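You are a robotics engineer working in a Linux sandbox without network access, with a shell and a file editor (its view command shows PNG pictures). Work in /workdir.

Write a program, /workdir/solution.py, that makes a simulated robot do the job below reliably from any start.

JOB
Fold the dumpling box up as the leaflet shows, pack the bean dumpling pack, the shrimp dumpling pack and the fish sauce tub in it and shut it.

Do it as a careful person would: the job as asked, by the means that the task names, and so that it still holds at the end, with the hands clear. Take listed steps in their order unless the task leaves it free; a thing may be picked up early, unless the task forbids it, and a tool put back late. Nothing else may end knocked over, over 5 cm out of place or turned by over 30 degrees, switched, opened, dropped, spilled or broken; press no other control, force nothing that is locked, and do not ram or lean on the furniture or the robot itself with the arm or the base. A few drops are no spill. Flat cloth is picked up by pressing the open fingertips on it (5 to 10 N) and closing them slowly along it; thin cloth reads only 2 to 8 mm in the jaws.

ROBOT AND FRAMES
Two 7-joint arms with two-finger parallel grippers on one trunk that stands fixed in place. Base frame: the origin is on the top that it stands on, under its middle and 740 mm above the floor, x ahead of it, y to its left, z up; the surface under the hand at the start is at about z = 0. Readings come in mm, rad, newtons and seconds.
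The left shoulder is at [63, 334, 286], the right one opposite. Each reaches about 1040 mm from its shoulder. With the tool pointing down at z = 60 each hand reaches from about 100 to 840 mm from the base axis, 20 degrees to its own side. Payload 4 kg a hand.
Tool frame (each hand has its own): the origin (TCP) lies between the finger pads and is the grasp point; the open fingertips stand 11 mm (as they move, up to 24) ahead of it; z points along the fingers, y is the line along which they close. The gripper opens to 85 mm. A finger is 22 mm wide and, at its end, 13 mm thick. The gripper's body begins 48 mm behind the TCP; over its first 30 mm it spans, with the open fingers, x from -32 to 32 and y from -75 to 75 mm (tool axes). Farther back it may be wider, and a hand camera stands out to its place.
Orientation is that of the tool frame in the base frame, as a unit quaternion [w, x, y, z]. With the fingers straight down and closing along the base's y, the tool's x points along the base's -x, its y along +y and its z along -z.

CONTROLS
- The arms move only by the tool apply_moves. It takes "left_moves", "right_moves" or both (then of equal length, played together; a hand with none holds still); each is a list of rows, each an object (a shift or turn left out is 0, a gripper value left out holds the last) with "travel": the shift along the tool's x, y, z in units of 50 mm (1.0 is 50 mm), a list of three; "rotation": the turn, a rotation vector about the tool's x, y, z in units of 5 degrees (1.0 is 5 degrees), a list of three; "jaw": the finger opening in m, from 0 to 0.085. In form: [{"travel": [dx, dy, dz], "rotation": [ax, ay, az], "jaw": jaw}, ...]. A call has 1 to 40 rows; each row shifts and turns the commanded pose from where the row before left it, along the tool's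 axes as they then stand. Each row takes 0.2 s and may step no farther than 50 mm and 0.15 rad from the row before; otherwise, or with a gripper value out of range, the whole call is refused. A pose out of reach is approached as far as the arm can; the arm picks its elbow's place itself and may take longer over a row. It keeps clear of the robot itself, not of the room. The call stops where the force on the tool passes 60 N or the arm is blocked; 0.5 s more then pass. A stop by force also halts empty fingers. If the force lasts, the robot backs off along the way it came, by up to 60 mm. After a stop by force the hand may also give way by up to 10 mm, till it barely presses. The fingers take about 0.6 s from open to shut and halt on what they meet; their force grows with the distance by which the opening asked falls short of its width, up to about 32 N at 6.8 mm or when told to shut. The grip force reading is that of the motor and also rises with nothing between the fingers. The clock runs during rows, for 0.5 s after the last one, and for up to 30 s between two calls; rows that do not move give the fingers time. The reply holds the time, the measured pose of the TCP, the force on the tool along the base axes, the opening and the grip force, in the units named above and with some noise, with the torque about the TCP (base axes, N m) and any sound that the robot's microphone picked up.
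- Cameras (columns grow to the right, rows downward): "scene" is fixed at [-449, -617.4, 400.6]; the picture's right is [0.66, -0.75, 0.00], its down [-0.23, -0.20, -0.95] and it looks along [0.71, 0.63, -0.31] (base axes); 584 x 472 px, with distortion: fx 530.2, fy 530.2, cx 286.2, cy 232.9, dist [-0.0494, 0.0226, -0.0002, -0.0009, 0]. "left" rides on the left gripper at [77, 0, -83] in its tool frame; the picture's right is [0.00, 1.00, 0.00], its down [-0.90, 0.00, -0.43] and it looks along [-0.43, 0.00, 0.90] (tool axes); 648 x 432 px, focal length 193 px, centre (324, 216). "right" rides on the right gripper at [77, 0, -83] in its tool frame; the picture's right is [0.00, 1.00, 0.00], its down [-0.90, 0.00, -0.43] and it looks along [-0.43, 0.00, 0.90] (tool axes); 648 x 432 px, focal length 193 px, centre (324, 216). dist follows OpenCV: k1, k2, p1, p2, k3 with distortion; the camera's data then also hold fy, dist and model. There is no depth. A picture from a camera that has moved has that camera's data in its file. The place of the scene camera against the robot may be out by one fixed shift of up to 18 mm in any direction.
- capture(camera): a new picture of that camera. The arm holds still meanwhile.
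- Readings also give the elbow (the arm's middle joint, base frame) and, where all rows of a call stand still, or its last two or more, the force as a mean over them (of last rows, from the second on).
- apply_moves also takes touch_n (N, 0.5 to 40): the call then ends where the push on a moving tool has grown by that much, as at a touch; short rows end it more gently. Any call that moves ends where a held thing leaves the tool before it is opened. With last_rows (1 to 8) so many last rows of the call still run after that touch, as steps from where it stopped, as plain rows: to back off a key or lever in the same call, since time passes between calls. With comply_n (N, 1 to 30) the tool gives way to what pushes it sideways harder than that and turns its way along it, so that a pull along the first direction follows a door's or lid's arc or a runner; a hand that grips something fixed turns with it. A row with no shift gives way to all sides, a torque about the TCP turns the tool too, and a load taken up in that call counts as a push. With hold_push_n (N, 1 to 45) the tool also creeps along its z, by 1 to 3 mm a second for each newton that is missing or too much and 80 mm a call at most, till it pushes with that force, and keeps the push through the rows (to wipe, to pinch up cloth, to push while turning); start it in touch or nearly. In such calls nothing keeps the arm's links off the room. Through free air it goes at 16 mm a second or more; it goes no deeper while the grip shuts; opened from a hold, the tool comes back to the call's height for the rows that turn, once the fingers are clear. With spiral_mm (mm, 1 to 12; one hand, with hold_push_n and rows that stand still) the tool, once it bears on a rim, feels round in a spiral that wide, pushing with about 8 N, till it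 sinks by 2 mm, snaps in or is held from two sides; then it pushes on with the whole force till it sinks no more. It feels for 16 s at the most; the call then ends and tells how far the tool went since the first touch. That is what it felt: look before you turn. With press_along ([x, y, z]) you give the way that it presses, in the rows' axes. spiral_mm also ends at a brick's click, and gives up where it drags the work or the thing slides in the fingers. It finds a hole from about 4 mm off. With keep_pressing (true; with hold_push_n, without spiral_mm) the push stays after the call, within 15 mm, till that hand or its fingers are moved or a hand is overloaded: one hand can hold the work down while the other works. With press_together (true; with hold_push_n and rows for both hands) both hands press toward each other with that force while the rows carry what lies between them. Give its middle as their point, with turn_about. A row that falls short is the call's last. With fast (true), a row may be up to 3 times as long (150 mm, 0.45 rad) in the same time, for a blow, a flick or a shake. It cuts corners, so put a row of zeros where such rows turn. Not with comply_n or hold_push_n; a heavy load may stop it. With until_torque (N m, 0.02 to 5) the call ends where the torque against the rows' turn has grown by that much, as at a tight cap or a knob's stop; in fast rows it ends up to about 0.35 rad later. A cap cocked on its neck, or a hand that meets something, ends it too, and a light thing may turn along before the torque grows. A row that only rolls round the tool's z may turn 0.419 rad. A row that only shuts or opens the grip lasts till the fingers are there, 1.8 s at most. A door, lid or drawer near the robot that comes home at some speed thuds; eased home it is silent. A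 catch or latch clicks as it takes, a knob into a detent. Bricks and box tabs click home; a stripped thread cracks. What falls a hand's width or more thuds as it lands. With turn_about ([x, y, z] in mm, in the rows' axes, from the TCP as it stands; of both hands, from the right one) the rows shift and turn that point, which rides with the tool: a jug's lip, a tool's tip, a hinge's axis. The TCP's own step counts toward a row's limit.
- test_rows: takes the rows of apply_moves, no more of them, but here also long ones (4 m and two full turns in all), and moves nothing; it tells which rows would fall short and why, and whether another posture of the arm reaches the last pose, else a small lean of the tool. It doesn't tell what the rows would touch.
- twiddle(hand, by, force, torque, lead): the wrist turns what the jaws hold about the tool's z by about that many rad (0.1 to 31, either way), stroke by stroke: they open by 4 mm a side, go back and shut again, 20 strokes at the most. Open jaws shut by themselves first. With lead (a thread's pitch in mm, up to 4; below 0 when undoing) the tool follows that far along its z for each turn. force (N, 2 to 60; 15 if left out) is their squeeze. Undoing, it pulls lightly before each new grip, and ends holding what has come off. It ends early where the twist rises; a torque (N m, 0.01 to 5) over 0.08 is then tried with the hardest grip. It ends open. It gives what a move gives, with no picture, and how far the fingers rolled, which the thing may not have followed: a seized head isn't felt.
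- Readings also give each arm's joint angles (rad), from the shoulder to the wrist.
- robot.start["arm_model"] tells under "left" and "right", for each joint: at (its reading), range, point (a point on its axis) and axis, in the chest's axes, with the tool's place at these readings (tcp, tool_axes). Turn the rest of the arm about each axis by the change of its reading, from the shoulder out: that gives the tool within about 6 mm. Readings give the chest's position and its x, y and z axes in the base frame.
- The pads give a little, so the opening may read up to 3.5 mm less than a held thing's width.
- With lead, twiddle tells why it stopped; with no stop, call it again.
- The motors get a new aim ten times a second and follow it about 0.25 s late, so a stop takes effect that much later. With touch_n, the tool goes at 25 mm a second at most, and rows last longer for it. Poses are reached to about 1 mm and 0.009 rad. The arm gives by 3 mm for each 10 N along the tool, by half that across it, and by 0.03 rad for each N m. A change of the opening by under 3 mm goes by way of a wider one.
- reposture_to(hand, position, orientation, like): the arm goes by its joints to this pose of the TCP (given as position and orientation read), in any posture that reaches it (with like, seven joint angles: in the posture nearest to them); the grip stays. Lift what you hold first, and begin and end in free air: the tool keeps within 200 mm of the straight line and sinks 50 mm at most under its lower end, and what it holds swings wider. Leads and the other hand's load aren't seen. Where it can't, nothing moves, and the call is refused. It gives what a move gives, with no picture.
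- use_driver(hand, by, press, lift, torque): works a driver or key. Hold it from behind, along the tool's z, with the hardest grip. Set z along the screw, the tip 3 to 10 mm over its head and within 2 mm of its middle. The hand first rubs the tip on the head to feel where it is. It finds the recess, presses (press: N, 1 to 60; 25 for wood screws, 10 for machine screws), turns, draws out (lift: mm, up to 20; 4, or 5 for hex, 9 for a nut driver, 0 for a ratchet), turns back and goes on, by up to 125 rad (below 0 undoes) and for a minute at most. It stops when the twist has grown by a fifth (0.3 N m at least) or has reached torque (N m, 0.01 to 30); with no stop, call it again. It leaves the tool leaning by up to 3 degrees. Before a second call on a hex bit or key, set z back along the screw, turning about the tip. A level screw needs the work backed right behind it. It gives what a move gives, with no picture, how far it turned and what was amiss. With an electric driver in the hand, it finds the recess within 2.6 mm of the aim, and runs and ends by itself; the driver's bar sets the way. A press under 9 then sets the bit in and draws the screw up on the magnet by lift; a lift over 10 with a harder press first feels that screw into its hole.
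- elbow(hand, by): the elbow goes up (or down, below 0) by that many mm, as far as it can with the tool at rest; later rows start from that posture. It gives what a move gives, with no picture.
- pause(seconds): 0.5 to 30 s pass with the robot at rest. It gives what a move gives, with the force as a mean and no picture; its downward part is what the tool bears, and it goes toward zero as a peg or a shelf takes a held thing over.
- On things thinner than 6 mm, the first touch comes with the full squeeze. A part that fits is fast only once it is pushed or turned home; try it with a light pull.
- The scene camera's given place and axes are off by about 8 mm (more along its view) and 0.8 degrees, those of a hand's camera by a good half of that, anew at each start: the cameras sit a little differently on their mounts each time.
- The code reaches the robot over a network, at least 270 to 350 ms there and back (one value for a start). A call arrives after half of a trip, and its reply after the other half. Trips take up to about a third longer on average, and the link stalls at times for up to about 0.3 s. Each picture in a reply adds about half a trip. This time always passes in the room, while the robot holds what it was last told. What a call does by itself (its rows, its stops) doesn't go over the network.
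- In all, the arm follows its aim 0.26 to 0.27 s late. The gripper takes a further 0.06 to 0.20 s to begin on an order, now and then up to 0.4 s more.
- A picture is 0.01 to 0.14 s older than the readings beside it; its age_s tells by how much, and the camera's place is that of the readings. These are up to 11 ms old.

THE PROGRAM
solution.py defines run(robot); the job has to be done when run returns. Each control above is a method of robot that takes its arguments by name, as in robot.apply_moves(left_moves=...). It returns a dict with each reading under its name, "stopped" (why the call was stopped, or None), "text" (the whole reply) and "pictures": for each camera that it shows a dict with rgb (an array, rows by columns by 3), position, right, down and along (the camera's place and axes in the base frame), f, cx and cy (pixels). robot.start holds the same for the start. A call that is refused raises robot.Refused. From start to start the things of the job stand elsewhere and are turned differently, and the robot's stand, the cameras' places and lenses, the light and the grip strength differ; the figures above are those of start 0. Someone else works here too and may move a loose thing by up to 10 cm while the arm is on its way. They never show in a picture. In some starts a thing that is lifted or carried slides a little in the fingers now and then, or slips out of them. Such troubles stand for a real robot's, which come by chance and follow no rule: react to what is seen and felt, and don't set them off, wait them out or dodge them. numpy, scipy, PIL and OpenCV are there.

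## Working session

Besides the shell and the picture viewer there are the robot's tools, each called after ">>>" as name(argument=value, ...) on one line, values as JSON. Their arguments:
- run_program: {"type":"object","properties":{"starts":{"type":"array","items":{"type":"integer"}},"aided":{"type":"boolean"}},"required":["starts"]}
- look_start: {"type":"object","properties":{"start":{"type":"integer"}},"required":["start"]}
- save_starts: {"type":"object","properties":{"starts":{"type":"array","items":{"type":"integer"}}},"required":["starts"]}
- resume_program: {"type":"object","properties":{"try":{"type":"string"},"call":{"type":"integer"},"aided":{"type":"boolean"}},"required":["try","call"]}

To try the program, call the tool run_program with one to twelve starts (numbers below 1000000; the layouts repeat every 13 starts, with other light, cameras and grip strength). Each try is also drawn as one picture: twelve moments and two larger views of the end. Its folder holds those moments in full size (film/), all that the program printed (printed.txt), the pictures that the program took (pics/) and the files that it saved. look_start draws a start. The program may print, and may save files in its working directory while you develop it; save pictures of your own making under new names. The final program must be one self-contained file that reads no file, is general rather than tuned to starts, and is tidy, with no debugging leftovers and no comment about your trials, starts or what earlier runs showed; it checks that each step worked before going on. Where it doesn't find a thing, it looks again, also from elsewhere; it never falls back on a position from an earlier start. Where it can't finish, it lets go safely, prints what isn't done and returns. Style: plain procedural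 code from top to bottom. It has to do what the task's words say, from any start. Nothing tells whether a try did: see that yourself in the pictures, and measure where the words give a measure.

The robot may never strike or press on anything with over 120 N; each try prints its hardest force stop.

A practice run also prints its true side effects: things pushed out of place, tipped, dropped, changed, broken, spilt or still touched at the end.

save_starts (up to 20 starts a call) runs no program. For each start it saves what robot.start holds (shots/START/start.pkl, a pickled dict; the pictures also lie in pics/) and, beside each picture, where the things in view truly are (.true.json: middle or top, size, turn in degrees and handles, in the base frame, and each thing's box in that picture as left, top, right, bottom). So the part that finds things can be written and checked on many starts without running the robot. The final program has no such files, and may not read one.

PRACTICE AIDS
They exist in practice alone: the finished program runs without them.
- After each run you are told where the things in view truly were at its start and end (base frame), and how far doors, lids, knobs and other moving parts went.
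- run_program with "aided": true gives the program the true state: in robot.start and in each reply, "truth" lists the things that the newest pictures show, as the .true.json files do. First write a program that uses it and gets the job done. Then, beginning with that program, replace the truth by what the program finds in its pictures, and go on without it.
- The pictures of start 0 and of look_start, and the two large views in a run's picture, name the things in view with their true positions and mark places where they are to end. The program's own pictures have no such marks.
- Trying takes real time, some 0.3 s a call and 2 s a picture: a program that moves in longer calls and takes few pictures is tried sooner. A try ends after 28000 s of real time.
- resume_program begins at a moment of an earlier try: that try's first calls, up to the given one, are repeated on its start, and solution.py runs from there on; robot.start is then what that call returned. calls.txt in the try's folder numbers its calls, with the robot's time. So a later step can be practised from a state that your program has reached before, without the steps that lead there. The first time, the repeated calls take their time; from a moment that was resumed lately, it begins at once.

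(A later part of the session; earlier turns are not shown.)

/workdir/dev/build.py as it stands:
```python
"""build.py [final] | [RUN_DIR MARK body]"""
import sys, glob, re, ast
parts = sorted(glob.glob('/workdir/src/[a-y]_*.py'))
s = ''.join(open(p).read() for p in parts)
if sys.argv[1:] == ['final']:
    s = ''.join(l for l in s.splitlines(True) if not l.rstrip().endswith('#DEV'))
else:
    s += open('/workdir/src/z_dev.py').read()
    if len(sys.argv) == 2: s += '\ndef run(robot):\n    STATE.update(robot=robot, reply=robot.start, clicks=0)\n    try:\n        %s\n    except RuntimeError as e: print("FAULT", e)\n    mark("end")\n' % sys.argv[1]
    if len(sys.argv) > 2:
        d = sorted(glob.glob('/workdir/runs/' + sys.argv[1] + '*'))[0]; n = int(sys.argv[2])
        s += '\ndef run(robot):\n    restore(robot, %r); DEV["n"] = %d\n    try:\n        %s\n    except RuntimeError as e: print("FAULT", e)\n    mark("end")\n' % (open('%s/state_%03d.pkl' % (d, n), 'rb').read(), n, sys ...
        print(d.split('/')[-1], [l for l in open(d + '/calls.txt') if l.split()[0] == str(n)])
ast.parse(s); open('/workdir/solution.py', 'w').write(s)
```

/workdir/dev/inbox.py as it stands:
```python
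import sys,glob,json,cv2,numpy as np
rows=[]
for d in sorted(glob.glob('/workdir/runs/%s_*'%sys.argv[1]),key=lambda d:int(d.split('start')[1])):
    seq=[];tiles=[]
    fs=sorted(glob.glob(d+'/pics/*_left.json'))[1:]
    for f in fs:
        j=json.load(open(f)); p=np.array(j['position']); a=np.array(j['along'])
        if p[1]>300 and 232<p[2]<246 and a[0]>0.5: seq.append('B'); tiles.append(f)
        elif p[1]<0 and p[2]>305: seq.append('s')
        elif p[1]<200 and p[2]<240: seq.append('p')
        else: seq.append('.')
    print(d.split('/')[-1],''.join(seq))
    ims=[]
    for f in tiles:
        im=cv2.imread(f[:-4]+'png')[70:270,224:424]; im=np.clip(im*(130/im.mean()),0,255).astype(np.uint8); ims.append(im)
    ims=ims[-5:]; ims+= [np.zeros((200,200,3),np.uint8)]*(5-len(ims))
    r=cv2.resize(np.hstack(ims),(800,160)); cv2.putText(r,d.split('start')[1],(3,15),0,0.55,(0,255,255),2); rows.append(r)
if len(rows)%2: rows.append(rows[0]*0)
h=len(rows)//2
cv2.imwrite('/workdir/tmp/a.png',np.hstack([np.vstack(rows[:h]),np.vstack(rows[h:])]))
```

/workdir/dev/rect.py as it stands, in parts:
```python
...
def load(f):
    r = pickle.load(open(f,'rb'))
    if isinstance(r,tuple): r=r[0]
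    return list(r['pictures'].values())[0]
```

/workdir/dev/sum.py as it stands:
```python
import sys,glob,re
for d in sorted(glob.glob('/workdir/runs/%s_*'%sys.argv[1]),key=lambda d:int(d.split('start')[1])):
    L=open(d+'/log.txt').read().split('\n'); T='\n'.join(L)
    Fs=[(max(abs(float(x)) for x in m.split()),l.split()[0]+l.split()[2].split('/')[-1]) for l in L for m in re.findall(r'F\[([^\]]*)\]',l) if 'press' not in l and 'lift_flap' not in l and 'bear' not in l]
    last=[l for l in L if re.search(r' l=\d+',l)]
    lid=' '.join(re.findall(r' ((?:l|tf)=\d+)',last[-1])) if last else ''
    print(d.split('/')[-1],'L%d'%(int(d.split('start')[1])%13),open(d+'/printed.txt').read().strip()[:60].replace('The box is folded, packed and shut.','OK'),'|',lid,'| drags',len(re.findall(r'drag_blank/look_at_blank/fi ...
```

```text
start 5006: the program ran to its end; ended at 246 s after 105 calls; force stops 0; side effects: none; picture: runs/069_start5006/film.png
truly, at the start (base frame, mm): dumpling box middle [123.0, 165.0, 1.0], turned -99.0 degrees; bean dumpling pack middle [178.0, -255.0, 9.0], turned 60.0 degrees; dumpling box inside top [127.0, 164.0, 2.0], turned -99.0 degrees; shrimp dumpling pack middle [78.0, -226.0, 9.0], turned 120.0 degrees; fish sauce tub middle [164.0, -104.0, 9.0], turned -105.0 degrees; dumpling box tuck flap middle [377.0, 126.0, 1.0], turned to -0.0 degrees (shut 90.0, open 0.0); dumpling box right lid wing middle [280.0, 36.0, 1.0], turned to 0.0 degrees (shut 90.0, open 0.0); dumpling box lid middle [295.0, 138.0, 1.0], turned to -0.0 degrees (shut 90.0, open 0.0); leaflet middle [355.0, -289.0, 133.0], turned -95.0 degrees; dumpling box right back ear middle [191.0, 46.0, 1.0], turned to 0.0 degrees (shut 90.0, open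 0.0); dumpling box back wall middle [209.0, 151.0, 1.0], turned to -0.0 degrees (shut 90.0, open 0.0); dumpling box left lid wing middle [311.0, 240.0, 1.0], turned to 0.0 degrees (shut 90.0, open 0.0); dumpling box left back ear middle [224.0, 258.0, 1.0], turned to 0.0 degrees (shut 90.0, open 0.0); dumpling box right outer wall middle [105.0, 46.0, 1.0], turned to -0.0 degrees (shut 90.0, open 0.0); dumpling box right wall top middle [99.0, 10.0, 1.0], turned to 0.0 degrees (shut 90.0, open 0.0); dumpling box right inner wall middle [94.0, -25.0, 1.0], turned to 0.0 degrees (shut 90.0, open 0.0)
truly, at the end (base frame, mm): dumpling box middle [271.0, 317.0, 1.0], turned -90.0 degrees; bean dumpling pack middle [178.0, -255.0, 9.0], turned 60.0 degrees; dumpling box inside top [275.0, 317.0, 2.0], turned -90.0 degrees; shrimp dumpling pack middle [78.0, -226.0, 9.0], turned 120.0 degrees; fish sauce tub middle [164.0, -104.0, 9.0], turned -105.0 degrees; dumpling box right lid wing middle [425.0, 214.0, 57.0], turned to -0.2 degrees (shut 90.0, open 0.0); dumpling box right back ear middle [350.0, 233.0, 32.0], turned to 89.0 degrees (shut 90.0, open 0.0); dumpling box lid middle [425.0, 317.0, 57.0], turned to 35.0 degrees (shut 90.0, open 0.0); dumpling box tuck flap middle [479.0, 317.0, 120.0], turned to 1.8 degrees (shut 90.0, open 0.0); dumpling box back wall middle [358.0, 317.0, 9.0], turned to 13.9 degrees (shut 90.0, open 0.0); dumpling box right outer wall middle [271.0, 197.0, 1.0], turned to 0.0 degrees (shut 90.0, open 0.0); dumpling box left lid wing middle [425.0, 420.0, 57.0], turned to 0.3 degrees (shut 90.0, open 0.0); dumpling box left back ear middle [350.0, 399.0, 32.0], turned to 91.8 degrees (shut 90.0, open 0.0); dumpling box right front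 ear middle [185.0, 210.0, 2.0], turned to 0.1 degrees (shut 90.0, open 0.0); dumpling box front wall middle [184.0, 317.0, 2.0], turned to 1.2 degrees (shut 90.0, open 0.0); dumpling box left outer wall middle [271.0, 437.0, 1.0], turned to 0.0 degrees (shut 90.0, open 0.0)
truly, parts that move: dumpling box tuck flap turns from 90 (shut) to 0 (open) degrees: -0 at the start, -0 to 2 on the way, 1.8 at the end; dumpling box right lid wing turns from 90 (shut) to 0 (open) degrees: 0 at the start, -0.2 to 1.4 on the way, -0.2 at the end; dumpling box lid turns from 90 (shut) to 0 (open) degrees: -0 at the start, -0 to 60.1 on the way, 35 at the end; dumpling box right back ear turns from 90 (shut) to 0 (open) degrees: 0 at the start, 0 to 172 on the way, 89 at the end; dumpling box back wall turns from 90 (shut) to 0 (open) degrees: -0 at the start, -0 to 30.7 on the way, 13.9 at the end; dumpling box left lid wing turns from 90 (shut) to 0 (open) degrees: 0 at the start, 0 to 0.3 on the way, 0.3 at the end; dumpling box left back ear turns from 90 (shut) to 0 (open) degrees: 0 at the start, 0 to 172 on the way, 91.8 at the end; dumpling box right outer wall turns from 90 (shut) to 0 (open) degrees: -0 at the start, -0 to 0.1 on the way, 0 at the end
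Stopped: the box was lost from sight. Not done: raise the back and front walls; lock the side walls; pack the three items; shut the lid

start 5007: the program ran to its end; ended at 870 s after 341 calls; force stops 0; side effects: none; picture: runs/069_start5007/film.png
truly, at the start (base frame, mm): dumpling box middle [70.0, 164.0, 1.0], turned -109.0 degrees; bean dumpling pack middle [114.0, -64.0, 9.0], turned -71.0 degrees; dumpling box inside top [74.0, 163.0, 2.0], turned -109.0 degrees; shrimp dumpling pack middle [121.0, -166.0, 9.0], turned -157.0 degrees; fish sauce tub middle [9.0, -230.0, 9.0], turned -99.0 degrees; leaflet middle [343.0, -206.0, 133.0], turned -90.0 degrees; dumpling box tuck flap middle [314.0, 82.0, 1.0], turned to -0.0 degrees (shut 90.0, open 0.0); dumpling box left lid wing middle [268.0, 206.0, 1.0], turned to 0.0 degrees (shut 90.0, open 0.0); dumpling box lid middle [235.0, 109.0, 1.0], turned to -0.0 degrees (shut 90.0, open 0.0); dumpling box left back ear middle [186.0, 238.0, 1.0], turned to 0.0 degrees (shut 90.0, open 0.0); dumpling box right lid wing middle [203.0, 11.0, 1.0], turned to 0.0 degrees (shut 90.0, open 0.0); dumpling box back wall middle [153.0, 136.0, 1.0], turned to -0.0 degrees (shut 90.0, open 0.0); dumpling box right back ear middle [117.0, 35.0, 1.0], turned to 0.0 degrees (shut 90.0, open 0.0); dumpling box left outer wall middle [108.0, 278.0, 1.0], turned to -0.0 degrees (shut 90.0, open 0.0); dumpling box left wall top middle [120.0, 312.0, 1.0], turned to 0.0 degrees (shut 90.0, open 0.0); dumpling box left inner wall middle [131.0, 346.0, 1.0], turned to 0.0 degrees (shut 90.0, open 0.0)
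truly, at the end (base frame, mm): dumpling box left wall top middle [390.0, 485.0, 69.0], turned to 90.7 degrees (shut 90.0, open 0.0); dumpling box lid middle [394.0, 401.0, 69.0], turned to 90.6 degrees (shut 90.0, open 0.0); dumpling box left lid wing middle [391.0, 476.0, 43.0], turned to 95.7 degrees (shut 90.0, open 0.0); dumpling box tuck flap middle [341.0, 400.0, 38.0], turned to 89.0 degrees (shut 90.0, open 0.0); dumpling box front wall middle [339.0, 399.0, 35.0], turned to 90.4 degrees (shut 90.0, open 0.0); dumpling box left inner wall middle [390.0, 482.0, 36.0], turned to 88.7 degrees (shut 90.0, open 0.0); dumpling box left outer wall middle [390.0, 487.0, 35.0], turned to 89.6 degrees (shut 90.0, open 0.0); dumpling box right wall top middle [395.0, 317.0, 69.0], turned to 89.5 degrees (shut 90.0, open 0.0); dumpling box back wall middle [446.0, 403.0, 35.0], turned to 89.4 degrees (shut 90.0, open 0.0); dumpling box right lid wing middle [396.0, 326.0, 43.0], turned to 95.9 degrees (shut 90.0, open 0.0); dumpling box right inner wall middle [395.0, 320.0, 36.0], turned to 89.9 degrees (shut 90.0, open 0.0); dumpling box right outer wall middle [395.0, 315.0, 35.0], turned to 89.6 degrees (shut 90.0, open 0.0)
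truly, parts that move: dumpling box tuck flap turns from 90 (shut) to 0 (open) degrees: -0 at the start, -0 to 113.4 on the way, 89 at the end; dumpling box left lid wing turns from 90 (shut) to 0 (open) degrees: 0 at the start, 0 to 172 on the way, 95.7 at the end; dumpling box lid turns from 90 (shut) to 0 (open) degrees: -0 at the start, -2.2 to 90.6 on the way, 90.6 at the end; dumpling box left back ear turns from 90 (shut) to 0 (open) degrees: 0 at the start, 0 to 172 on the way, 89.5 at the end; dumpling box right lid wing turns from 90 (shut) to 0 (open) degrees: 0 at the start, 0 to 172 on the way, 95.9 at the end; dumpling box back wall turns from 90 (shut) to 0 (open) degrees: -0 at the start, -0.1 to 90.1 on the way, 89.4 at the end; dumpling box right back ear turns from 90 (shut) to 0 (open) degrees: 0 at the start, 0 to 172 on the way, 89.5 at the end; dumpling box left outer wall turns from 90 (shut) to 0 (open) degrees: -0 at the start, -0.2 to 90.4 on the way, 89.6 at the end
The box is folded, packed and shut.

start 5008: the program ran to its end; ended at 894 s after 356 calls; force stops 0; side effects: none; picture: runs/069_start5008/film.png
truly, at the start (base frame, mm): dumpling box middle [93.0, 164.0, 1.0], turned -108.0 degrees; bean dumpling pack middle [168.0, -77.0, 9.0], turned 36.0 degrees; dumpling box inside top [97.0, 163.0, 2.0], turned -108.0 degrees; shrimp dumpling pack middle [79.0, -206.0, 9.0], turned -174.0 degrees; fish sauce tub middle [215.0, 63.0, 11.0], turned 164.0 degrees; leaflet middle [371.0, -208.0, 133.0], turned -92.0 degrees; dumpling box tuck flap middle [337.0, 84.0, 1.0], turned to 0.0 degrees (shut 90.0, open 0.0); dumpling box right lid wing middle [227.0, 12.0, 1.0], turned to 0.0 degrees (shut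 90.0, open 0.0); dumpling box left lid wing middle [291.0, 208.0, 1.0], turned to 0.0 degrees (shut 90.0, open 0.0); dumpling box lid middle [258.0, 110.0, 1.0], turned to 0.0 degrees (shut 90.0, open 0.0); dumpling box left back ear middle [208.0, 239.0, 1.0], turned to 0.0 degrees (shut 90.0, open 0.0); dumpling box right back ear middle [141.0, 36.0, 1.0], turned to 0.0 degrees (shut 90.0, open 0.0); dumpling box back wall middle [176.0, 137.0, 1.0], turned to -0.0 degrees (shut 90.0, open 0.0); dumpling box left inner wall middle [152.0, 347.0, 1.0], turned to 0.0 degrees (shut 90.0, open 0.0); dumpling box left wall top middle [141.0, 313.0, 1.0], turned to 0.0 degrees (shut 90.0, open 0.0); dumpling box left outer wall middle [130.0, 278.0, 1.0], turned to -0.0 degrees (shut 90.0, open 0.0)
truly, at the end (base frame, mm): dumpling box left wall top middle [439.0, 433.0, 69.0], turned to 91.4 degrees (shut 90.0, open 0.0); dumpling box lid middle [444.0, 349.0, 69.0], turned to 91.7 degrees (shut 90.0, open 0.0); dumpling box left lid wing middle [442.0, 422.0, 43.0], turned to 98.8 degrees (shut 90.0, open 0.0); dumpling box tuck flap middle [391.0, 347.0, 37.0], turned to 87.9 degrees (shut 90.0, open 0.0); dumpling box front wall middle [389.0, 347.0, 35.0], turned to 90.4 degrees (shut 90.0, open 0.0); dumpling box left inner wall middle [439.0, 430.0, 35.0], turned to 88.0 degrees (shut 90.0, open 0.0); dumpling box left outer wall middle [439.0, 435.0, 35.0], turned to 89.6 degrees (shut 90.0, open 0.0); dumpling box right wall top middle [444.0, 265.0, 69.0], turned to 88.7 degrees (shut 90.0, open 0.0); dumpling box back wall middle [496.0, 350.0, 35.0], turned to 88.8 degrees (shut 90.0, open 0.0); dumpling box right lid wing middle [446.0, 274.0, 43.0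], turned to 95.7 degrees (shut 90.0, open 0.0); dumpling box right inner wall middle [444.0, 268.0, 36.0], turned to 90.7 degrees (shut 90.0, open 0.0); dumpling box right outer wall middle [444.0, 263.0, 35.0], turned to 89.6 degrees (shut 90.0, open 0.0); leaflet middle [371.0, -208.0, 133.0], turned -92.0 degrees
truly, parts that move: dumpling box tuck flap turns from 90 (shut) to 0 (open) degrees: 0 at the start, 0 to 113.2 on the way, 87.9 at the end; dumpling box right lid wing turns from 90 (shut) to 0 (open) degrees: 0 at the start, 0 to 172 on the way, 95.7 at the end; dumpling box left lid wing turns from 90 (shut) to 0 (open) degrees: 0 at the start, 0 to 172 on the way, 98.8 at the end; dumpling box lid turns from 90 (shut) to 0 (open) degrees: 0 at the start, -2.1 to 91.7 on the way, 91.7 at the end; dumpling box left back ear turns from 90 (shut) to 0 (open) degrees: 0 at the start, 0 to 172 on the way, 89.5 at the end; dumpling box right back ear turns from 90 (shut) to 0 (open) degrees: 0 at the start, 0 to 172 on the way, 89.5 at the end; dumpling box back wall turns from 90 (shut) to 0 (open) degrees: -0 at the start, -0 to 90.1 on the way, 88.8 at the end; dumpling box left inner wall turns from 90 (shut) to 0 (open) degrees: 0 at the start, 0 to 107.3 on the way, 88 at the end
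The box is folded, packed and shut.

start 5009: the program ran to its end; ended at 968 s after 375 calls; force stops 0; side effects: none; picture: runs/069_start5009/film.png
truly, at the start (base frame, mm): dumpling box middle [51.0, 159.0, 1.0], turned -54.0 degrees; bean dumpling pack middle [43.0, -212.0, 9.0], turned 77.0 degrees; dumpling box inside top [54.0, 162.0, 2.0], turned -54.0 degrees; shrimp dumpling pack middle [182.0, -133.0, 9.0], turned -177.0 degrees; fish sauce tub middle [148.0, -301.0, 9.0], turned 4.0 degrees; leaflet middle [362.0, -221.0, 133.0], turned -85.0 degrees; dumpling box right lid wing middle [253.0, 178.0, 1.0], turned to 0.0 degrees (shut 90.0, open 0.0); dumpling box right inner wall middle [163.0, 4.0, 1.0], turned to 0.0 degrees (shut 90.0, open 0.0); dumpling box right back ear middle [183.0, 123.0, 1.0], turned to 0.0 degrees (shut 90.0, open 0.0); dumpling box right wall top middle [142.0, 33.0, 1.0], turned to 0.0 degrees (shut 90.0, open 0.0); dumpling box right outer wall middle [121.0, 62.0, 1.0], turned to -0.0 degrees (shut 90.0, open 0.0)
truly, at the end (base frame, mm): dumpling box left wall top middle [441.0, 433.0, 69.0], turned to 89.6 degrees (shut 90.0, open 0.0); dumpling box lid middle [444.0, 349.0, 69.0], turned to 90.7 degrees (shut 90.0, open 0.0); dumpling box left lid wing middle [442.0, 423.0, 43.0], turned to 99.1 degrees (shut 90.0, open 0.0); dumpling box tuck flap middle [392.0, 348.0, 37.0], turned to 88.9 degrees (shut 90.0, open 0.0); dumpling box front wall middle [389.0, 348.0, 35.0], turned to 89.8 degrees (shut 90.0, open 0.0); dumpling box left inner wall middle [441.0, 430.0, 36.0], turned to 89.8 degrees (shut 90.0, open 0.0); dumpling box left outer wall middle [441.0, 435.0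, 35.0], turned to 89.6 degrees (shut 90.0, open 0.0); dumpling box right wall top middle [445.0, 266.0, 69.0], turned to 89.7 degrees (shut 90.0, open 0.0); dumpling box back wall middle [497.0, 351.0, 35.0], turned to 89.8 degrees (shut 90.0, open 0.0); dumpling box right lid wing middle [446.0, 274.0, 43.0], turned to 95.9 degrees (shut 90.0, open 0.0); dumpling box right inner wall middle [445.0, 268.0, 36.0], turned to 89.7 degrees (shut 90.0, open 0.0); dumpling box right outer wall middle [445.0, 263.0, 35.0], turned to 89.6 degrees (shut 90.0, open 0.0); leaflet middle [362.0, -221.0, 133.0], turned -85.0 degrees
truly, parts that move: dumpling box right lid wing turns from 90 (shut) to 0 (open) degrees: 0 at the start, 0 to 172 on the way, 95.9 at the end; dumpling box right inner wall turns from 90 (shut) to 0 (open) degrees: 0 at the start, 0 to 104.1 on the way, 89.7 at the end; dumpling box right back ear turns from 90 (shut) to 0 (open) degrees: 0 at the start, 0 to 172 on the way, 89.5 at the end; dumpling box right wall top turns from 90 (shut) to 0 (open) degrees: 0 at the start, 0 to 102.8 on the way, 89.7 at the end; dumpling box right outer wall turns from 90 (shut) to 0 (open) degrees: -0 at the start, -0.3 to 90.4 on the way, 89.6 at the end; dumpling box right front ear turns from 90 (shut) to 0 (open) degrees: -0 at the start, -0 to 172 on the way, 89.5 at the end; dumpling box back wall turns from 90 (shut) to 0 (open) degrees: -0 at the start, -0.2 to 90.1 on the way, 89.8 at the end; dumpling box lid turns from 90 (shut) to 0 (open) degrees: -0 at the start, -1.6 to 90.7 on the way, 90.7 at the end
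The box is folded, packed and shut.

start 5010: the program ran to its end; ended at 792 s after 321 calls; force stops 0; side effects: none; picture: runs/069_start5010/film.png
truly, at the start (base frame, mm): dumpling box middle [178.0, 130.0, 1.0], turned -75.0 degrees; bean dumpling pack middle [21.0, -162.0, 9.0], turned 168.0 degrees; dumpling box inside top [181.0, 131.0, 2.0], turned -75.0 degrees; shrimp dumpling pack middle [146.0, -169.0, 9.0], turned 118.0 degrees; fish sauce tub middle [162.0, -319.0, 9.0], turned 122.0 degrees; leaflet middle [379.0, -280.0, 133.0], turned -95.0 degrees; dumpling box right lid wing middle [373.0, 76.0, 1.0], turned to 0.0 degrees (shut 90.0, open 0.0); dumpling box right back ear middle [288.0, 49.0, 1.0], turned to 0.0 degrees (shut 90.0, open 0.0); dumpling box lid middle [346.0, 176.0, 1.0], turned to -0.0 degrees (shut 90.0, open 0.0); dumpling box back wall middle [262.0, 153.0, 1.0], turned to -0.0 degrees (shut 90.0, open 0.0); dumpling box tuck flap middle [426.0, 197.0, 1.0], turned to -0.0 degrees (shut 90.0, open 0.0); dumpling box right outer wall middle [209.0, 14.0, 1.0], turned to -0.0 degrees (shut 90.0, open 0.0); dumpling box right wall top middle [218.0, -21.0, 1.0], turned to 0.0 degrees (shut 90.0, open 0.0); dumpling box right inner wall middle [228.0, -55.0, 1.0], turned to 0.0 degrees (shut 90.0, open 0.0); dumpling box left lid wing middle [319.0, 275.0, 1.0], turned to 0.0 degrees (shut 90.0, open 0.0); dumpling box left back ear middle [233.0, 256.0, 1.0], turned to 0.0 degrees (shut 90.0, open 0.0)
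truly, at the end (base frame, mm): dumpling box left wall top middle [437.0, 431.0, 69.0], turned to 92.2 degrees (shut 90.0, open 0.0); dumpling box lid middle [443.0, 347.0, 69.0], turned to 91.5 degrees (shut 90.0, open 0.0); dumpling box left lid wing middle [440.0, 422.0, 43.0], turned to 95.3 degrees (shut 90.0, open 0.0); dumpling box tuck flap middle [390.0, 345.0, 38.0], turned to 88.0 degrees (shut 90.0, open 0.0); dumpling box front wall middle [387.0, 345.0, 35.0], turned to 90.0 degrees (shut 90.0, open 0.0); dumpling box left inner wall middle [437.0, 428.0, 35.0], turned to 87.2 degrees (shut 90.0, open 0.0); dumpling box left outer wall middle [437.0, 433.0, 35.0], turned to 89.6 degrees (shut 90.0, open 0.0); dumpling box right wall top middle [444.0, 263.0, 69.0], turned to 87.8 degrees (shut 90.0, open 0.0); dumpling box back wall middle [495.0, 349.0, 35.0], turned to 88.6 degrees (shut 90.0, open 0.0); dumpling box right lid wing middle [446.0, 272.0, 43.0], turned to 95.7 degrees (shut 90.0, open 0.0); dumpling box right inner wall middle [444.0, 266.0, 36.0], turned to 91.6 degrees (shut 90.0, open 0.0); dumpling box right outer wall middle [444.0, 261.0, 35.0], turned to 89.6 degrees (shut 90.0, open 0.0)
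truly, parts that move: dumpling box right lid wing turns from 90 (shut) to 0 (open) degrees: 0 at the start, 0 to 172 on the way, 95.7 at the end; dumpling box right back ear turns from 90 (shut) to 0 (open) degrees: 0 at the start, 0 to 172 on the way, 89.5 at the end; dumpling box lid turns from 90 (shut) to 0 (open) degrees: -0 at the start, -2.1 to 91.5 on the way, 91.5 at the end; dumpling box back wall turns from 90 (shut) to 0 (open) degrees: -0 at the start, -0.1 to 90.1 on the way, 88.6 at the end; dumpling box tuck flap turns from 90 (shut) to 0 (open) degrees: -0 at the start, -0 to 113.5 on the way, 88 at the end; dumpling box right outer wall turns from 90 (shut) to 0 (open) degrees: -0 at the start, -0.2 to 90.4 on the way, 89.6 at the end; dumpling box right wall top turns from 90 (shut) to 0 (open) degrees: 0 at the start, 0 to 102.9 on the way, 87.8 at the end; dumpling box right inner wall turns from 90 (shut) to 0 (open) degrees: 0 at the start, 0 to 106.5 on the way, 91.6 at the end
The box is folded, packed and shut.

start 5011: the program ran to its end; ended at 808 s after 322 calls; force stops 0; side effects: none; picture: runs/069_start5011/film.png
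truly, at the start (base frame, mm): dumpling box middle [188.0, 171.0, 1.0], turned -80.0 degrees; bean dumpling pack middle [177.0, -291.0, 9.0], turned 169.0 degrees; dumpling box inside top [192.0, 172.0, 2.0], turned -80.0 degrees; shrimp dumpling pack middle [179.0, -102.0, 9.0], turned 48.0 degrees; fish sauce tub middle [183.0, -201.0, 9.0], turned 3.0 degrees; leaflet middle [380.0, -281.0, 133.0], turned -92.0 degrees; dumpling box right lid wing middle [377.0, 99.0, 1.0], turned to 0.0 degrees (shut 90.0, open 0.0); dumpling box right back ear middle [290.0, 80.0, 1.0], turned to 0.0 degrees (shut 90.0, open 0.0); dumpling box lid middle [359.0, 201.0, 1.0], turned to -0.0 degrees (shut 90.0, open 0.0); dumpling box back wall middle [274.0, 186.0, 1.0], turned to -0.0 degrees (shut 90.0, open 0.0); dumpling box tuck flap middle [441.0, 215.0, 1.0], turned to -0.0 degrees (shut 90.0, open 0.0); dumpling box right outer wall middle [208.0, 53.0, 1.0], turned to -0.0 degrees (shut 90.0, open 0.0); dumpling box right wall top middle [214.0, 17.0, 1.0], turned to 0.0 degrees (shut 90.0, open 0.0); dumpling box right inner wall middle [220.0, -18.0, 1.0], turned to 0.0 degrees (shut 90.0, open 0.0); dumpling box left lid wing middle [342.0, 302.0, 1.0], turned to 0.0 degrees (shut 90.0, open 0.0); dumpling box left back ear middle [254.0, 291.0, 1.0], turned to 0.0 degrees (shut 90.0, open 0.0)
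truly, at the end (base frame, mm): dumpling box left wall top middle [438.0, 425.0, 69.0], turned to 91.5 degrees (shut 90.0, open 0.0); dumpling box lid middle [444.0, 342.0, 69.0], turned to 91.2 degrees (shut 90.0, open 0.0); dumpling box left lid wing middle [440.0, 416.0, 44.0], turned to 95.9 degrees (shut 90.0, open 0.0); dumpling box tuck flap middle [390.0, 340.0, 39.0], turned to 88.3 degrees (shut 90.0, open 0.0); dumpling box front wall middle [387.0, 340.0, 35.0], turned to 90.3 degrees (shut 90.0, open 0.0); dumpling box left inner wall middle [438.0, 422.0, 35.0], turned to 87.9 degrees (shut 90.0, open 0.0); dumpling box left outer wall middle [438.0, 428.0, 35.0], turned to 89.6 degrees (shut 90.0, open 0.0); dumpling box right wall top middle [444.0, 258.0, 69.0], turned to 88.7 degrees (shut 90.0, open 0.0); dumpling box back wall middle [495.0, 343.0, 35.0], turned to 88.4 degrees (shut 90.0, open 0.0); dumpling box right lid wing middle [446.0, 267.0, 44.0], turned to 95.7 degrees (shut 90.0, open 0.0); dumpling box right inner wall middle [443.0, 261.0, 36.0], turned to 90.7 degrees (shut 90.0, open 0.0); dumpling box right outer wall middle [444.0, 256.0, 35.0], turned to 89.6 degrees (shut 90.0, open 0.0)
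truly, parts that move: dumpling box right lid wing turns from 90 (shut) to 0 (open) degrees: 0 at the start, 0 to 172 on the way, 95.7 at the end; dumpling box right back ear turns from 90 (shut) to 0 (open) degrees: 0 at the start, 0 to 172 on the way, 89.5 at the end; dumpling box lid turns from 90 (shut) to 0 (open) degrees: -0 at the start, -3.8 to 91.2 on the way, 91.2 at the end; dumpling box back wall turns from 90 (shut) to 0 (open) degrees: -0 at the start, -0.1 to 90.1 on the way, 88.4 at the end; dumpling box tuck flap turns from 90 (shut) to 0 (open) degrees: -0 at the start, -0 to 113.4 on the way, 88.3 at the end; dumpling box right outer wall turns from 90 (shut) to 0 (open) degrees: -0 at the start, -0 to 90.4 on the way, 89.6 at the end; dumpling box right wall top turns from 90 (shut) to 0 (open) degrees: 0 at the start, 0 to 103.1 on the way, 88.7 at the end; dumpling box right inner wall turns from 90 (shut) to 0 (open) degrees: 0 at the start, 0 to 107.3 on the way, 90.7 at the end
The box is folded, packed and shut.
```

```bash
cd /workdir; python3 dev/inbox.py 069; python3 dev/build.py; python3 - <<'E'
import glob,cv2,numpy as np
a=sorted(glob.glob('/workdir/runs/069_start5006/pics/*.png'))[-4:-2]; b=[f for f in sorted(glob.glob('/workdir/runs/069_start5005/pics/*_left.png'))]
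print([f[-12:-4] for f in b],a)
ims=[cv2.imread(f) for f in a+b[10:14]]
cv2.imwrite('/workdir/tmp/b.png',cv2.resize(np.vstack([np.hstack(ims[i:i+3]) for i in (0,3)]),None,fx=0.75,fy=0.75))
E
```

```text
069_start5000 .............spBspBspB...
069_start5001 .............spB.spBspBspB...
069_start5002 .............spBspBspB...
069_start5003 .............spBspBspB...
069_start5004 .............spBspB.spBspB...
069_start5005 .............spBspB.spBspB..
069_start5006 ............
069_start5007 .............spBspBspB.spB...
069_start5008 ....sp..........spBspB.spBspB...
069_start5009 ..............spB.ss..spBspBspB...
069_start5010 .............spBspBspB...
069_start5011 .............spBspBspB...
['000_left', '008_left', '011_left', '013_left', '021_left', '023_left', '039_left', '055_left', '084_left', '117_left', '125_left', '171_left', '221_left', '247_left', '253_left', '256_left', '271_left', '275_left', '277_left', '288_left', '290_left', '294_left', '296_left', '311_left', '315_left', '317_left', '331_left', '334_left', '352_left'] ['/workdir/runs/069_start5006/pics/114_left.png', '/workdir/runs/069_start5006/pics/122_left.png']
```

View /workdir/tmp/b.png

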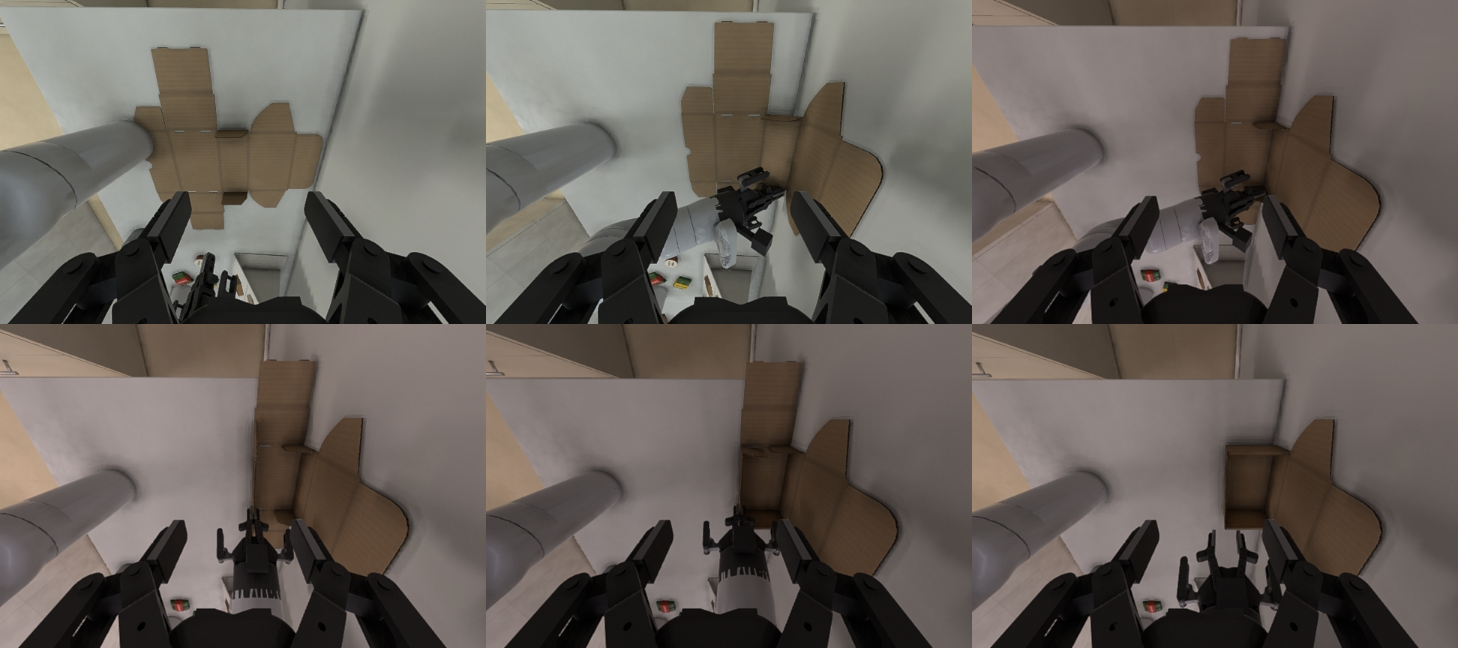

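>>> run_program(starts=[5005,5006], aided=true)

```text
start 5005: the program ran to its end; ended at 999 s after 370 calls; force stops 0; side effects: none; picture: runs/070_start5005/film.png
truly, at the start (base frame, mm): dumpling box middle [168.0, 161.0, 1.0], turned -90.0 degrees; bean dumpling pack middle [183.0, -280.0, 9.0], turned 75.0 degrees; dumpling box inside top [172.0, 161.0, 2.0], turned -90.0 degrees; shrimp dumpling pack middle [122.0, -185.0, 9.0], turned 179.0 degrees; fish sauce tub middle [15.0, -201.0, 9.0], turned -102.0 degrees; leaflet middle [393.0, -228.0, 133.0], turned -89.0 degrees; dumpling box right lid wing middle [342.0, 58.0, 1.0], turned to 0.0 degrees (shut 90.0, open 0.0); dumpling box lid middle [341.0, 161.0, 1.0], turned to -0.0 degrees (shut 90.0, open 0.0); dumpling box tuck flap middle [425.0, 162.0, 1.0], turned to -0.0 degrees (shut 90.0, open 0.0); dumpling box right back ear middle [254.0, 54.0, 1.0], turned to 0.0 degrees (shut 90.0, open 0.0); dumpling box back wall middle [255.0, 161.0, 1.0], turned to -0.0 degrees (shut 90.0, open 0.0); dumpling box left lid wing middle [342.0, 264.0, 1.0], turned to 0.0 degrees (shut 90.0, open 0.0); dumpling box right outer wall middle [168.0, 41.0, 1.0], turned to -0.0 degrees (shut 90.0, open 0.0); dumpling box right wall top middle [168.0, 4.0, 1.0], turned to 0.0 degrees (shut 90.0, open 0.0); dumpling box right inner wall middle [168.0, -32.0, 1.0], turned to 0.0 degrees (shut 90.0, open 0.0); dumpling box left back ear middle [253.0, 268.0, 1.0], turned to 0.0 degrees (shut 90.0, open 0.0)
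truly, at the end (base frame, mm): dumpling box left wall top middle [438.0, 433.0, 69.0], turned to 89.9 degrees (shut 90.0, open 0.0); dumpling box lid middle [444.0, 350.0, 69.0], turned to 91.9 degrees (shut 90.0, open 0.0); dumpling box left lid wing middle [441.0, 423.0, 44.0], turned to 99.4 degrees (shut 90.0, open 0.0); dumpling box tuck flap middle [390.0, 348.0, 38.0], turned to 87.6 degrees (shut 90.0, open 0.0); dumpling box front wall middle [387.0, 348.0, 35.0], turned to 90.4 degrees (shut 90.0, open 0.0); dumpling box left inner wall middle [438.0, 430.0, 36.0], turned to 89.5 degrees (shut 90.0, open 0.0); dumpling box left outer wall middle [438.0, 435.0, 35.0], turned to 89.6 degrees (shut 90.0, open 0.0); dumpling box right wall top middle [443.0, 266.0, 69.0], turned to 88.7 degrees (shut 90.0, open 0.0); dumpling box back wall middle [495.0, 351.0, 35.0], turned to 88.0 degrees (shut 90.0, open 0.0); dumpling box right lid wing middle [446.0, 275.0, 44.0], turned to 96.1 degrees (shut 90.0, open 0.0); dumpling box right inner wall middle [443.0, 269.0, 36.0], turned to 90.7 degrees (shut 90.0, open 0.0); dumpling box right outer wall middle [443.0, 263.0, 35.0], turned to 89.6 degrees (shut 90.0, open 0.0); leaflet middle [393.0, -228.0, 133.0], turned -89.0 degrees
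truly, parts that move: dumpling box right lid wing turns from 90 (shut) to 0 (open) degrees: 0 at the start, 0 to 172 on the way, 96.1 at the end; dumpling box lid turns from 90 (shut) to 0 (open) degrees: -0 at the start, -2.1 to 91.9 on the way, 91.9 at the end; dumpling box tuck flap turns from 90 (shut) to 0 (open) degrees: -0 at the start, -0 to 113.1 on the way, 87.6 at the end; dumpling box right back ear turns from 90 (shut) to 0 (open) degrees: 0 at the start, 0 to 172 on the way, 89.5 at the end; dumpling box back wall turns from 90 (shut) to 0 (open) degrees: -0 at the start, -0.1 to 90.1 on the way, 88 at the end; dumpling box left lid wing turns from 90 (shut) to 0 (open) degrees: 0 at the start, 0 to 172 on the way, 99.4 at the end; dumpling box right outer wall turns from 90 (shut) to 0 (open) degrees: -0 at the start, -0 to 90.4 on the way, 89.6 at the end; dumpling box right wall top turns from 90 (shut) to 0 (open) degrees: 0 at the start, 0 to 103 on the way, 88.7 at the end
The box is folded, packed and shut.

start 5006: the program ran to its end; ended at 896 s after 340 calls; force stops 0; side effects: none; picture: runs/070_start5006/film.png
truly, at the start (base frame, mm): dumpling box middle [123.0, 165.0, 1.0], turned -99.0 degrees; bean dumpling pack middle [178.0, -255.0, 9.0], turned 60.0 degrees; dumpling box inside top [127.0, 164.0, 2.0], turned -99.0 degrees; shrimp dumpling pack middle [78.0, -226.0, 9.0], turned 120.0 degrees; fish sauce tub middle [164.0, -104.0, 9.0], turned -105.0 degrees; dumpling box tuck flap middle [377.0, 126.0, 1.0], turned to -0.0 degrees (shut 90.0, open 0.0); dumpling box right lid wing middle [280.0, 36.0, 1.0], turned to 0.0 degrees (shut 90.0, open 0.0); dumpling box lid middle [295.0, 138.0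, 1.0], turned to -0.0 degrees (shut 90.0, open 0.0); leaflet middle [355.0, -289.0, 133.0], turned -95.0 degrees; dumpling box right back ear middle [191.0, 46.0, 1.0], turned to 0.0 degrees (shut 90.0, open 0.0); dumpling box back wall middle [209.0, 151.0, 1.0], turned to -0.0 degrees (shut 90.0, open 0.0); dumpling box left lid wing middle [311.0, 240.0, 1.0], turned to 0.0 degrees (shut 90.0, open 0.0); dumpling box left back ear middle [224.0, 258.0, 1.0], turned to 0.0 degrees (shut 90.0, open 0.0); dumpling box right outer wall middle [105.0, 46.0, 1.0], turned to -0.0 degrees (shut 90.0, open 0.0); dumpling box right wall top middle [99.0, 10.0, 1.0], turned to 0.0 degrees (shut 90.0, open 0.0); dumpling box right inner wall middle [94.0, -25.0, 1.0], turned to 0.0 degrees (shut 90.0, open 0.0)
truly, at the end (base frame, mm): dumpling box left wall top middle [438.0, 437.0, 69.0], turned to 87.8 degrees (shut 90.0, open 0.0); dumpling box lid middle [443.0, 353.0, 68.0], turned to 91.0 degrees (shut 90.0, open 0.0); dumpling box left lid wing middle [440.0, 427.0, 43.0], turned to 99.1 degrees (shut 90.0, open 0.0); dumpling box tuck flap middle [391.0, 351.0, 36.0], turned to 88.6 degrees (shut 90.0, open 0.0); dumpling box front wall middle [389.0, 351.0, 35.0], turned to 90.3 degrees (shut 90.0, open 0.0); dumpling box left inner wall middle [439.0, 434.0, 36.0], turned to 91.6 degrees (shut 90.0, open 0.0); dumpling box left outer wall middle [438.0, 439.0, 35.0], turned to 89.6 degrees (shut 90.0, open 0.0); dumpling box right wall top middle [445.0, 270.0, 69.0], turned to 89.2 degrees (shut 90.0, open 0.0); dumpling box back wall middle [495.0, 355.0, 35.0], turned to 89.9 degrees (shut 90.0, open 0.0); dumpling box right lid wing middle [446.0, 278.0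, 43.0], turned to 95.8 degrees (shut 90.0, open 0.0); dumpling box right inner wall middle [445.0, 272.0, 36.0], turned to 90.2 degrees (shut 90.0, open 0.0); dumpling box right outer wall middle [445.0, 267.0, 35.0], turned to 89.6 degrees (shut 90.0, open 0.0)
truly, parts that move: dumpling box tuck flap turns from 90 (shut) to 0 (open) degrees: -0 at the start, -0 to 113.2 on the way, 88.6 at the end; dumpling box right lid wing turns from 90 (shut) to 0 (open) degrees: 0 at the start, 0 to 172 on the way, 95.8 at the end; dumpling box lid turns from 90 (shut) to 0 (open) degrees: -0 at the start, -2.5 to 91 on the way, 91 at the end; dumpling box right back ear turns from 90 (shut) to 0 (open) degrees: 0 at the start, 0 to 172 on the way, 89.5 at the end; dumpling box back wall turns from 90 (shut) to 0 (open) degrees: -0 at the start, -0.1 to 90.1 on the way, 89.9 at the end; dumpling box left lid wing turns from 90 (shut) to 0 (open) degrees: 0 at the start, 0 to 172 on the way, 99.1 at the end; dumpling box left back ear turns from 90 (shut) to 0 (open) degrees: 0 at the start, 0 to 172 on the way, 89.5 at the end; dumpling box right outer wall turns from 90 (shut) to 0 (open) degrees: -0 at the start, -0 to 90.4 on the way, 89.6 at the end
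The box is folded, packed and shut.
```

```bash
cd /workdir && ls runs/069_start5005/film runs/069_start5005/pics/*right.png | tr '\n' ' '; echo; sed -n '92,105p' runs/069_start5006/calls.txt | tr '\n' ';'; echo; grep -n "raise_back_wall" runs/070_start5006/log.txt | head -8 | sed -E 's/\. / /g; s/ +/ /g' | cut -c1-230; python3 dev/sum.py 070; python3 - <<'E'
import glob,cv2,numpy as np,json
d='/workdir/runs/069_start5005/'
fs=[d+'pics/334_left.png',d+'pics/352_left.png',sorted(glob.glob(d+'pics/*_right.png'))[-1]]+sorted(glob.glob(d+'film/*'))[-3:]
ims=[cv2.resize(cv2.imread(f),(520,360)) for f in fs]
cv2.imwrite('/workdir/tmp/b.png',np.vstack([np.hstack(ims[i:i+3]) for i in (0,3)]))
for f in fs[:3]: print(f[-14:],np.round(json.load(open(f[:-3]+'json'))['position']))
E
```

```text
runs/069_start5005/pics/000_right.png runs/069_start5005/pics/085_right.png runs/069_start5005/pics/369_right.png  runs/069_start5005/film: 00_0s.png 01_38s.png 02_77s.png 03_104s.png 04_154s.png 05_196s.png 06_281s.png 07_349s.png 08_489s.png 09_605s.png 10_790s.png 11_874s.png 
92 208.5 s apply_moves;93 210.8 s apply_moves;94 212.9 s apply_moves;95 219.8 s apply_moves;96 221.9 s apply_moves;97 222.2 s capture;98 225.2 s apply_moves;99 225.5 s capture;100 229.3 s apply_moves;101 229.7 s capture;102 233.2 s apply_moves;103 238.1 s apply_moves;104 240.8 s apply_moves;105 245.8 s apply_moves;
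109:MARK 89 raise_back_wall
110:WRIST raise_back_wall right [ 303.6 191.9 76 -179.1 24 0.4] x 430 d 534..645
111:#90 t224 raise_back_wall lbe=93 rbe=93 B[197 269 1.] y1 t0 | r [105.2 -81.4 77.4] e[-0.7 -1.4 1.4] F[-0 -0.2 -0.3] g29.9 
112:WRIST raise_back_wall right [ 288.7 189.2 33 -179.1 27 0.4] x 429 d 639..642
113:#91 t226 raise_back_wall lbe=93 rbe=93 B[197 269 1.] y1 t0 | r [ 90.8 -81.7 33.1] e[-0.2 0.8 0.1] F[-0.1 0.3 -0.6] g29.9 
114:WRIST raise_back_wall/grip right [ 288.6 189.5 33 -179.1 27 0.4] x 429 d 640..640
115:#92 t229 raise_back_wall/grip lbe=93 rbe=90 B[198 271 1.] y1 t0 | r [ 90.8 -81.7 33.1] e[-0.1 0.5 0.1] F[0.2 0 0.3] g2.0 
116:#93 t231 raise_back_wall lbe=93 rbe=90 B[197 271 1.] y1 t0 | l [145.3 227.1 238.6] e[-2 -0.4 -1.4] F[ 0.7 0.3 -0 ] g85.2 
070_start5005 L0 OK | l=92 tf=88 | drags 2 ears 2 clicks ['2', '2'] seat 0 slips 2 picks 5 wings 2 F [(12, '#169seat_tabs'), (12, '#37drag_blank')] WRIST raise_back_wall WRIST raise_back_wall/grip
070_start5006 L1 OK | l=91 tf=89 | drags 2 ears 2 clicks ['2', '2'] seat 0 slips 1 picks 4 wings 2 F [(12, '#36drag_blank'), (16, '#196seat_tabs')] WRIST raise_back_wall SPIN WRIST raise_back_wall/grip
s/334_left.png [364. 485. 322.]
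s/352_left.png [307. 496. 295.]
/369_right.png [310. 196. 292.]
```

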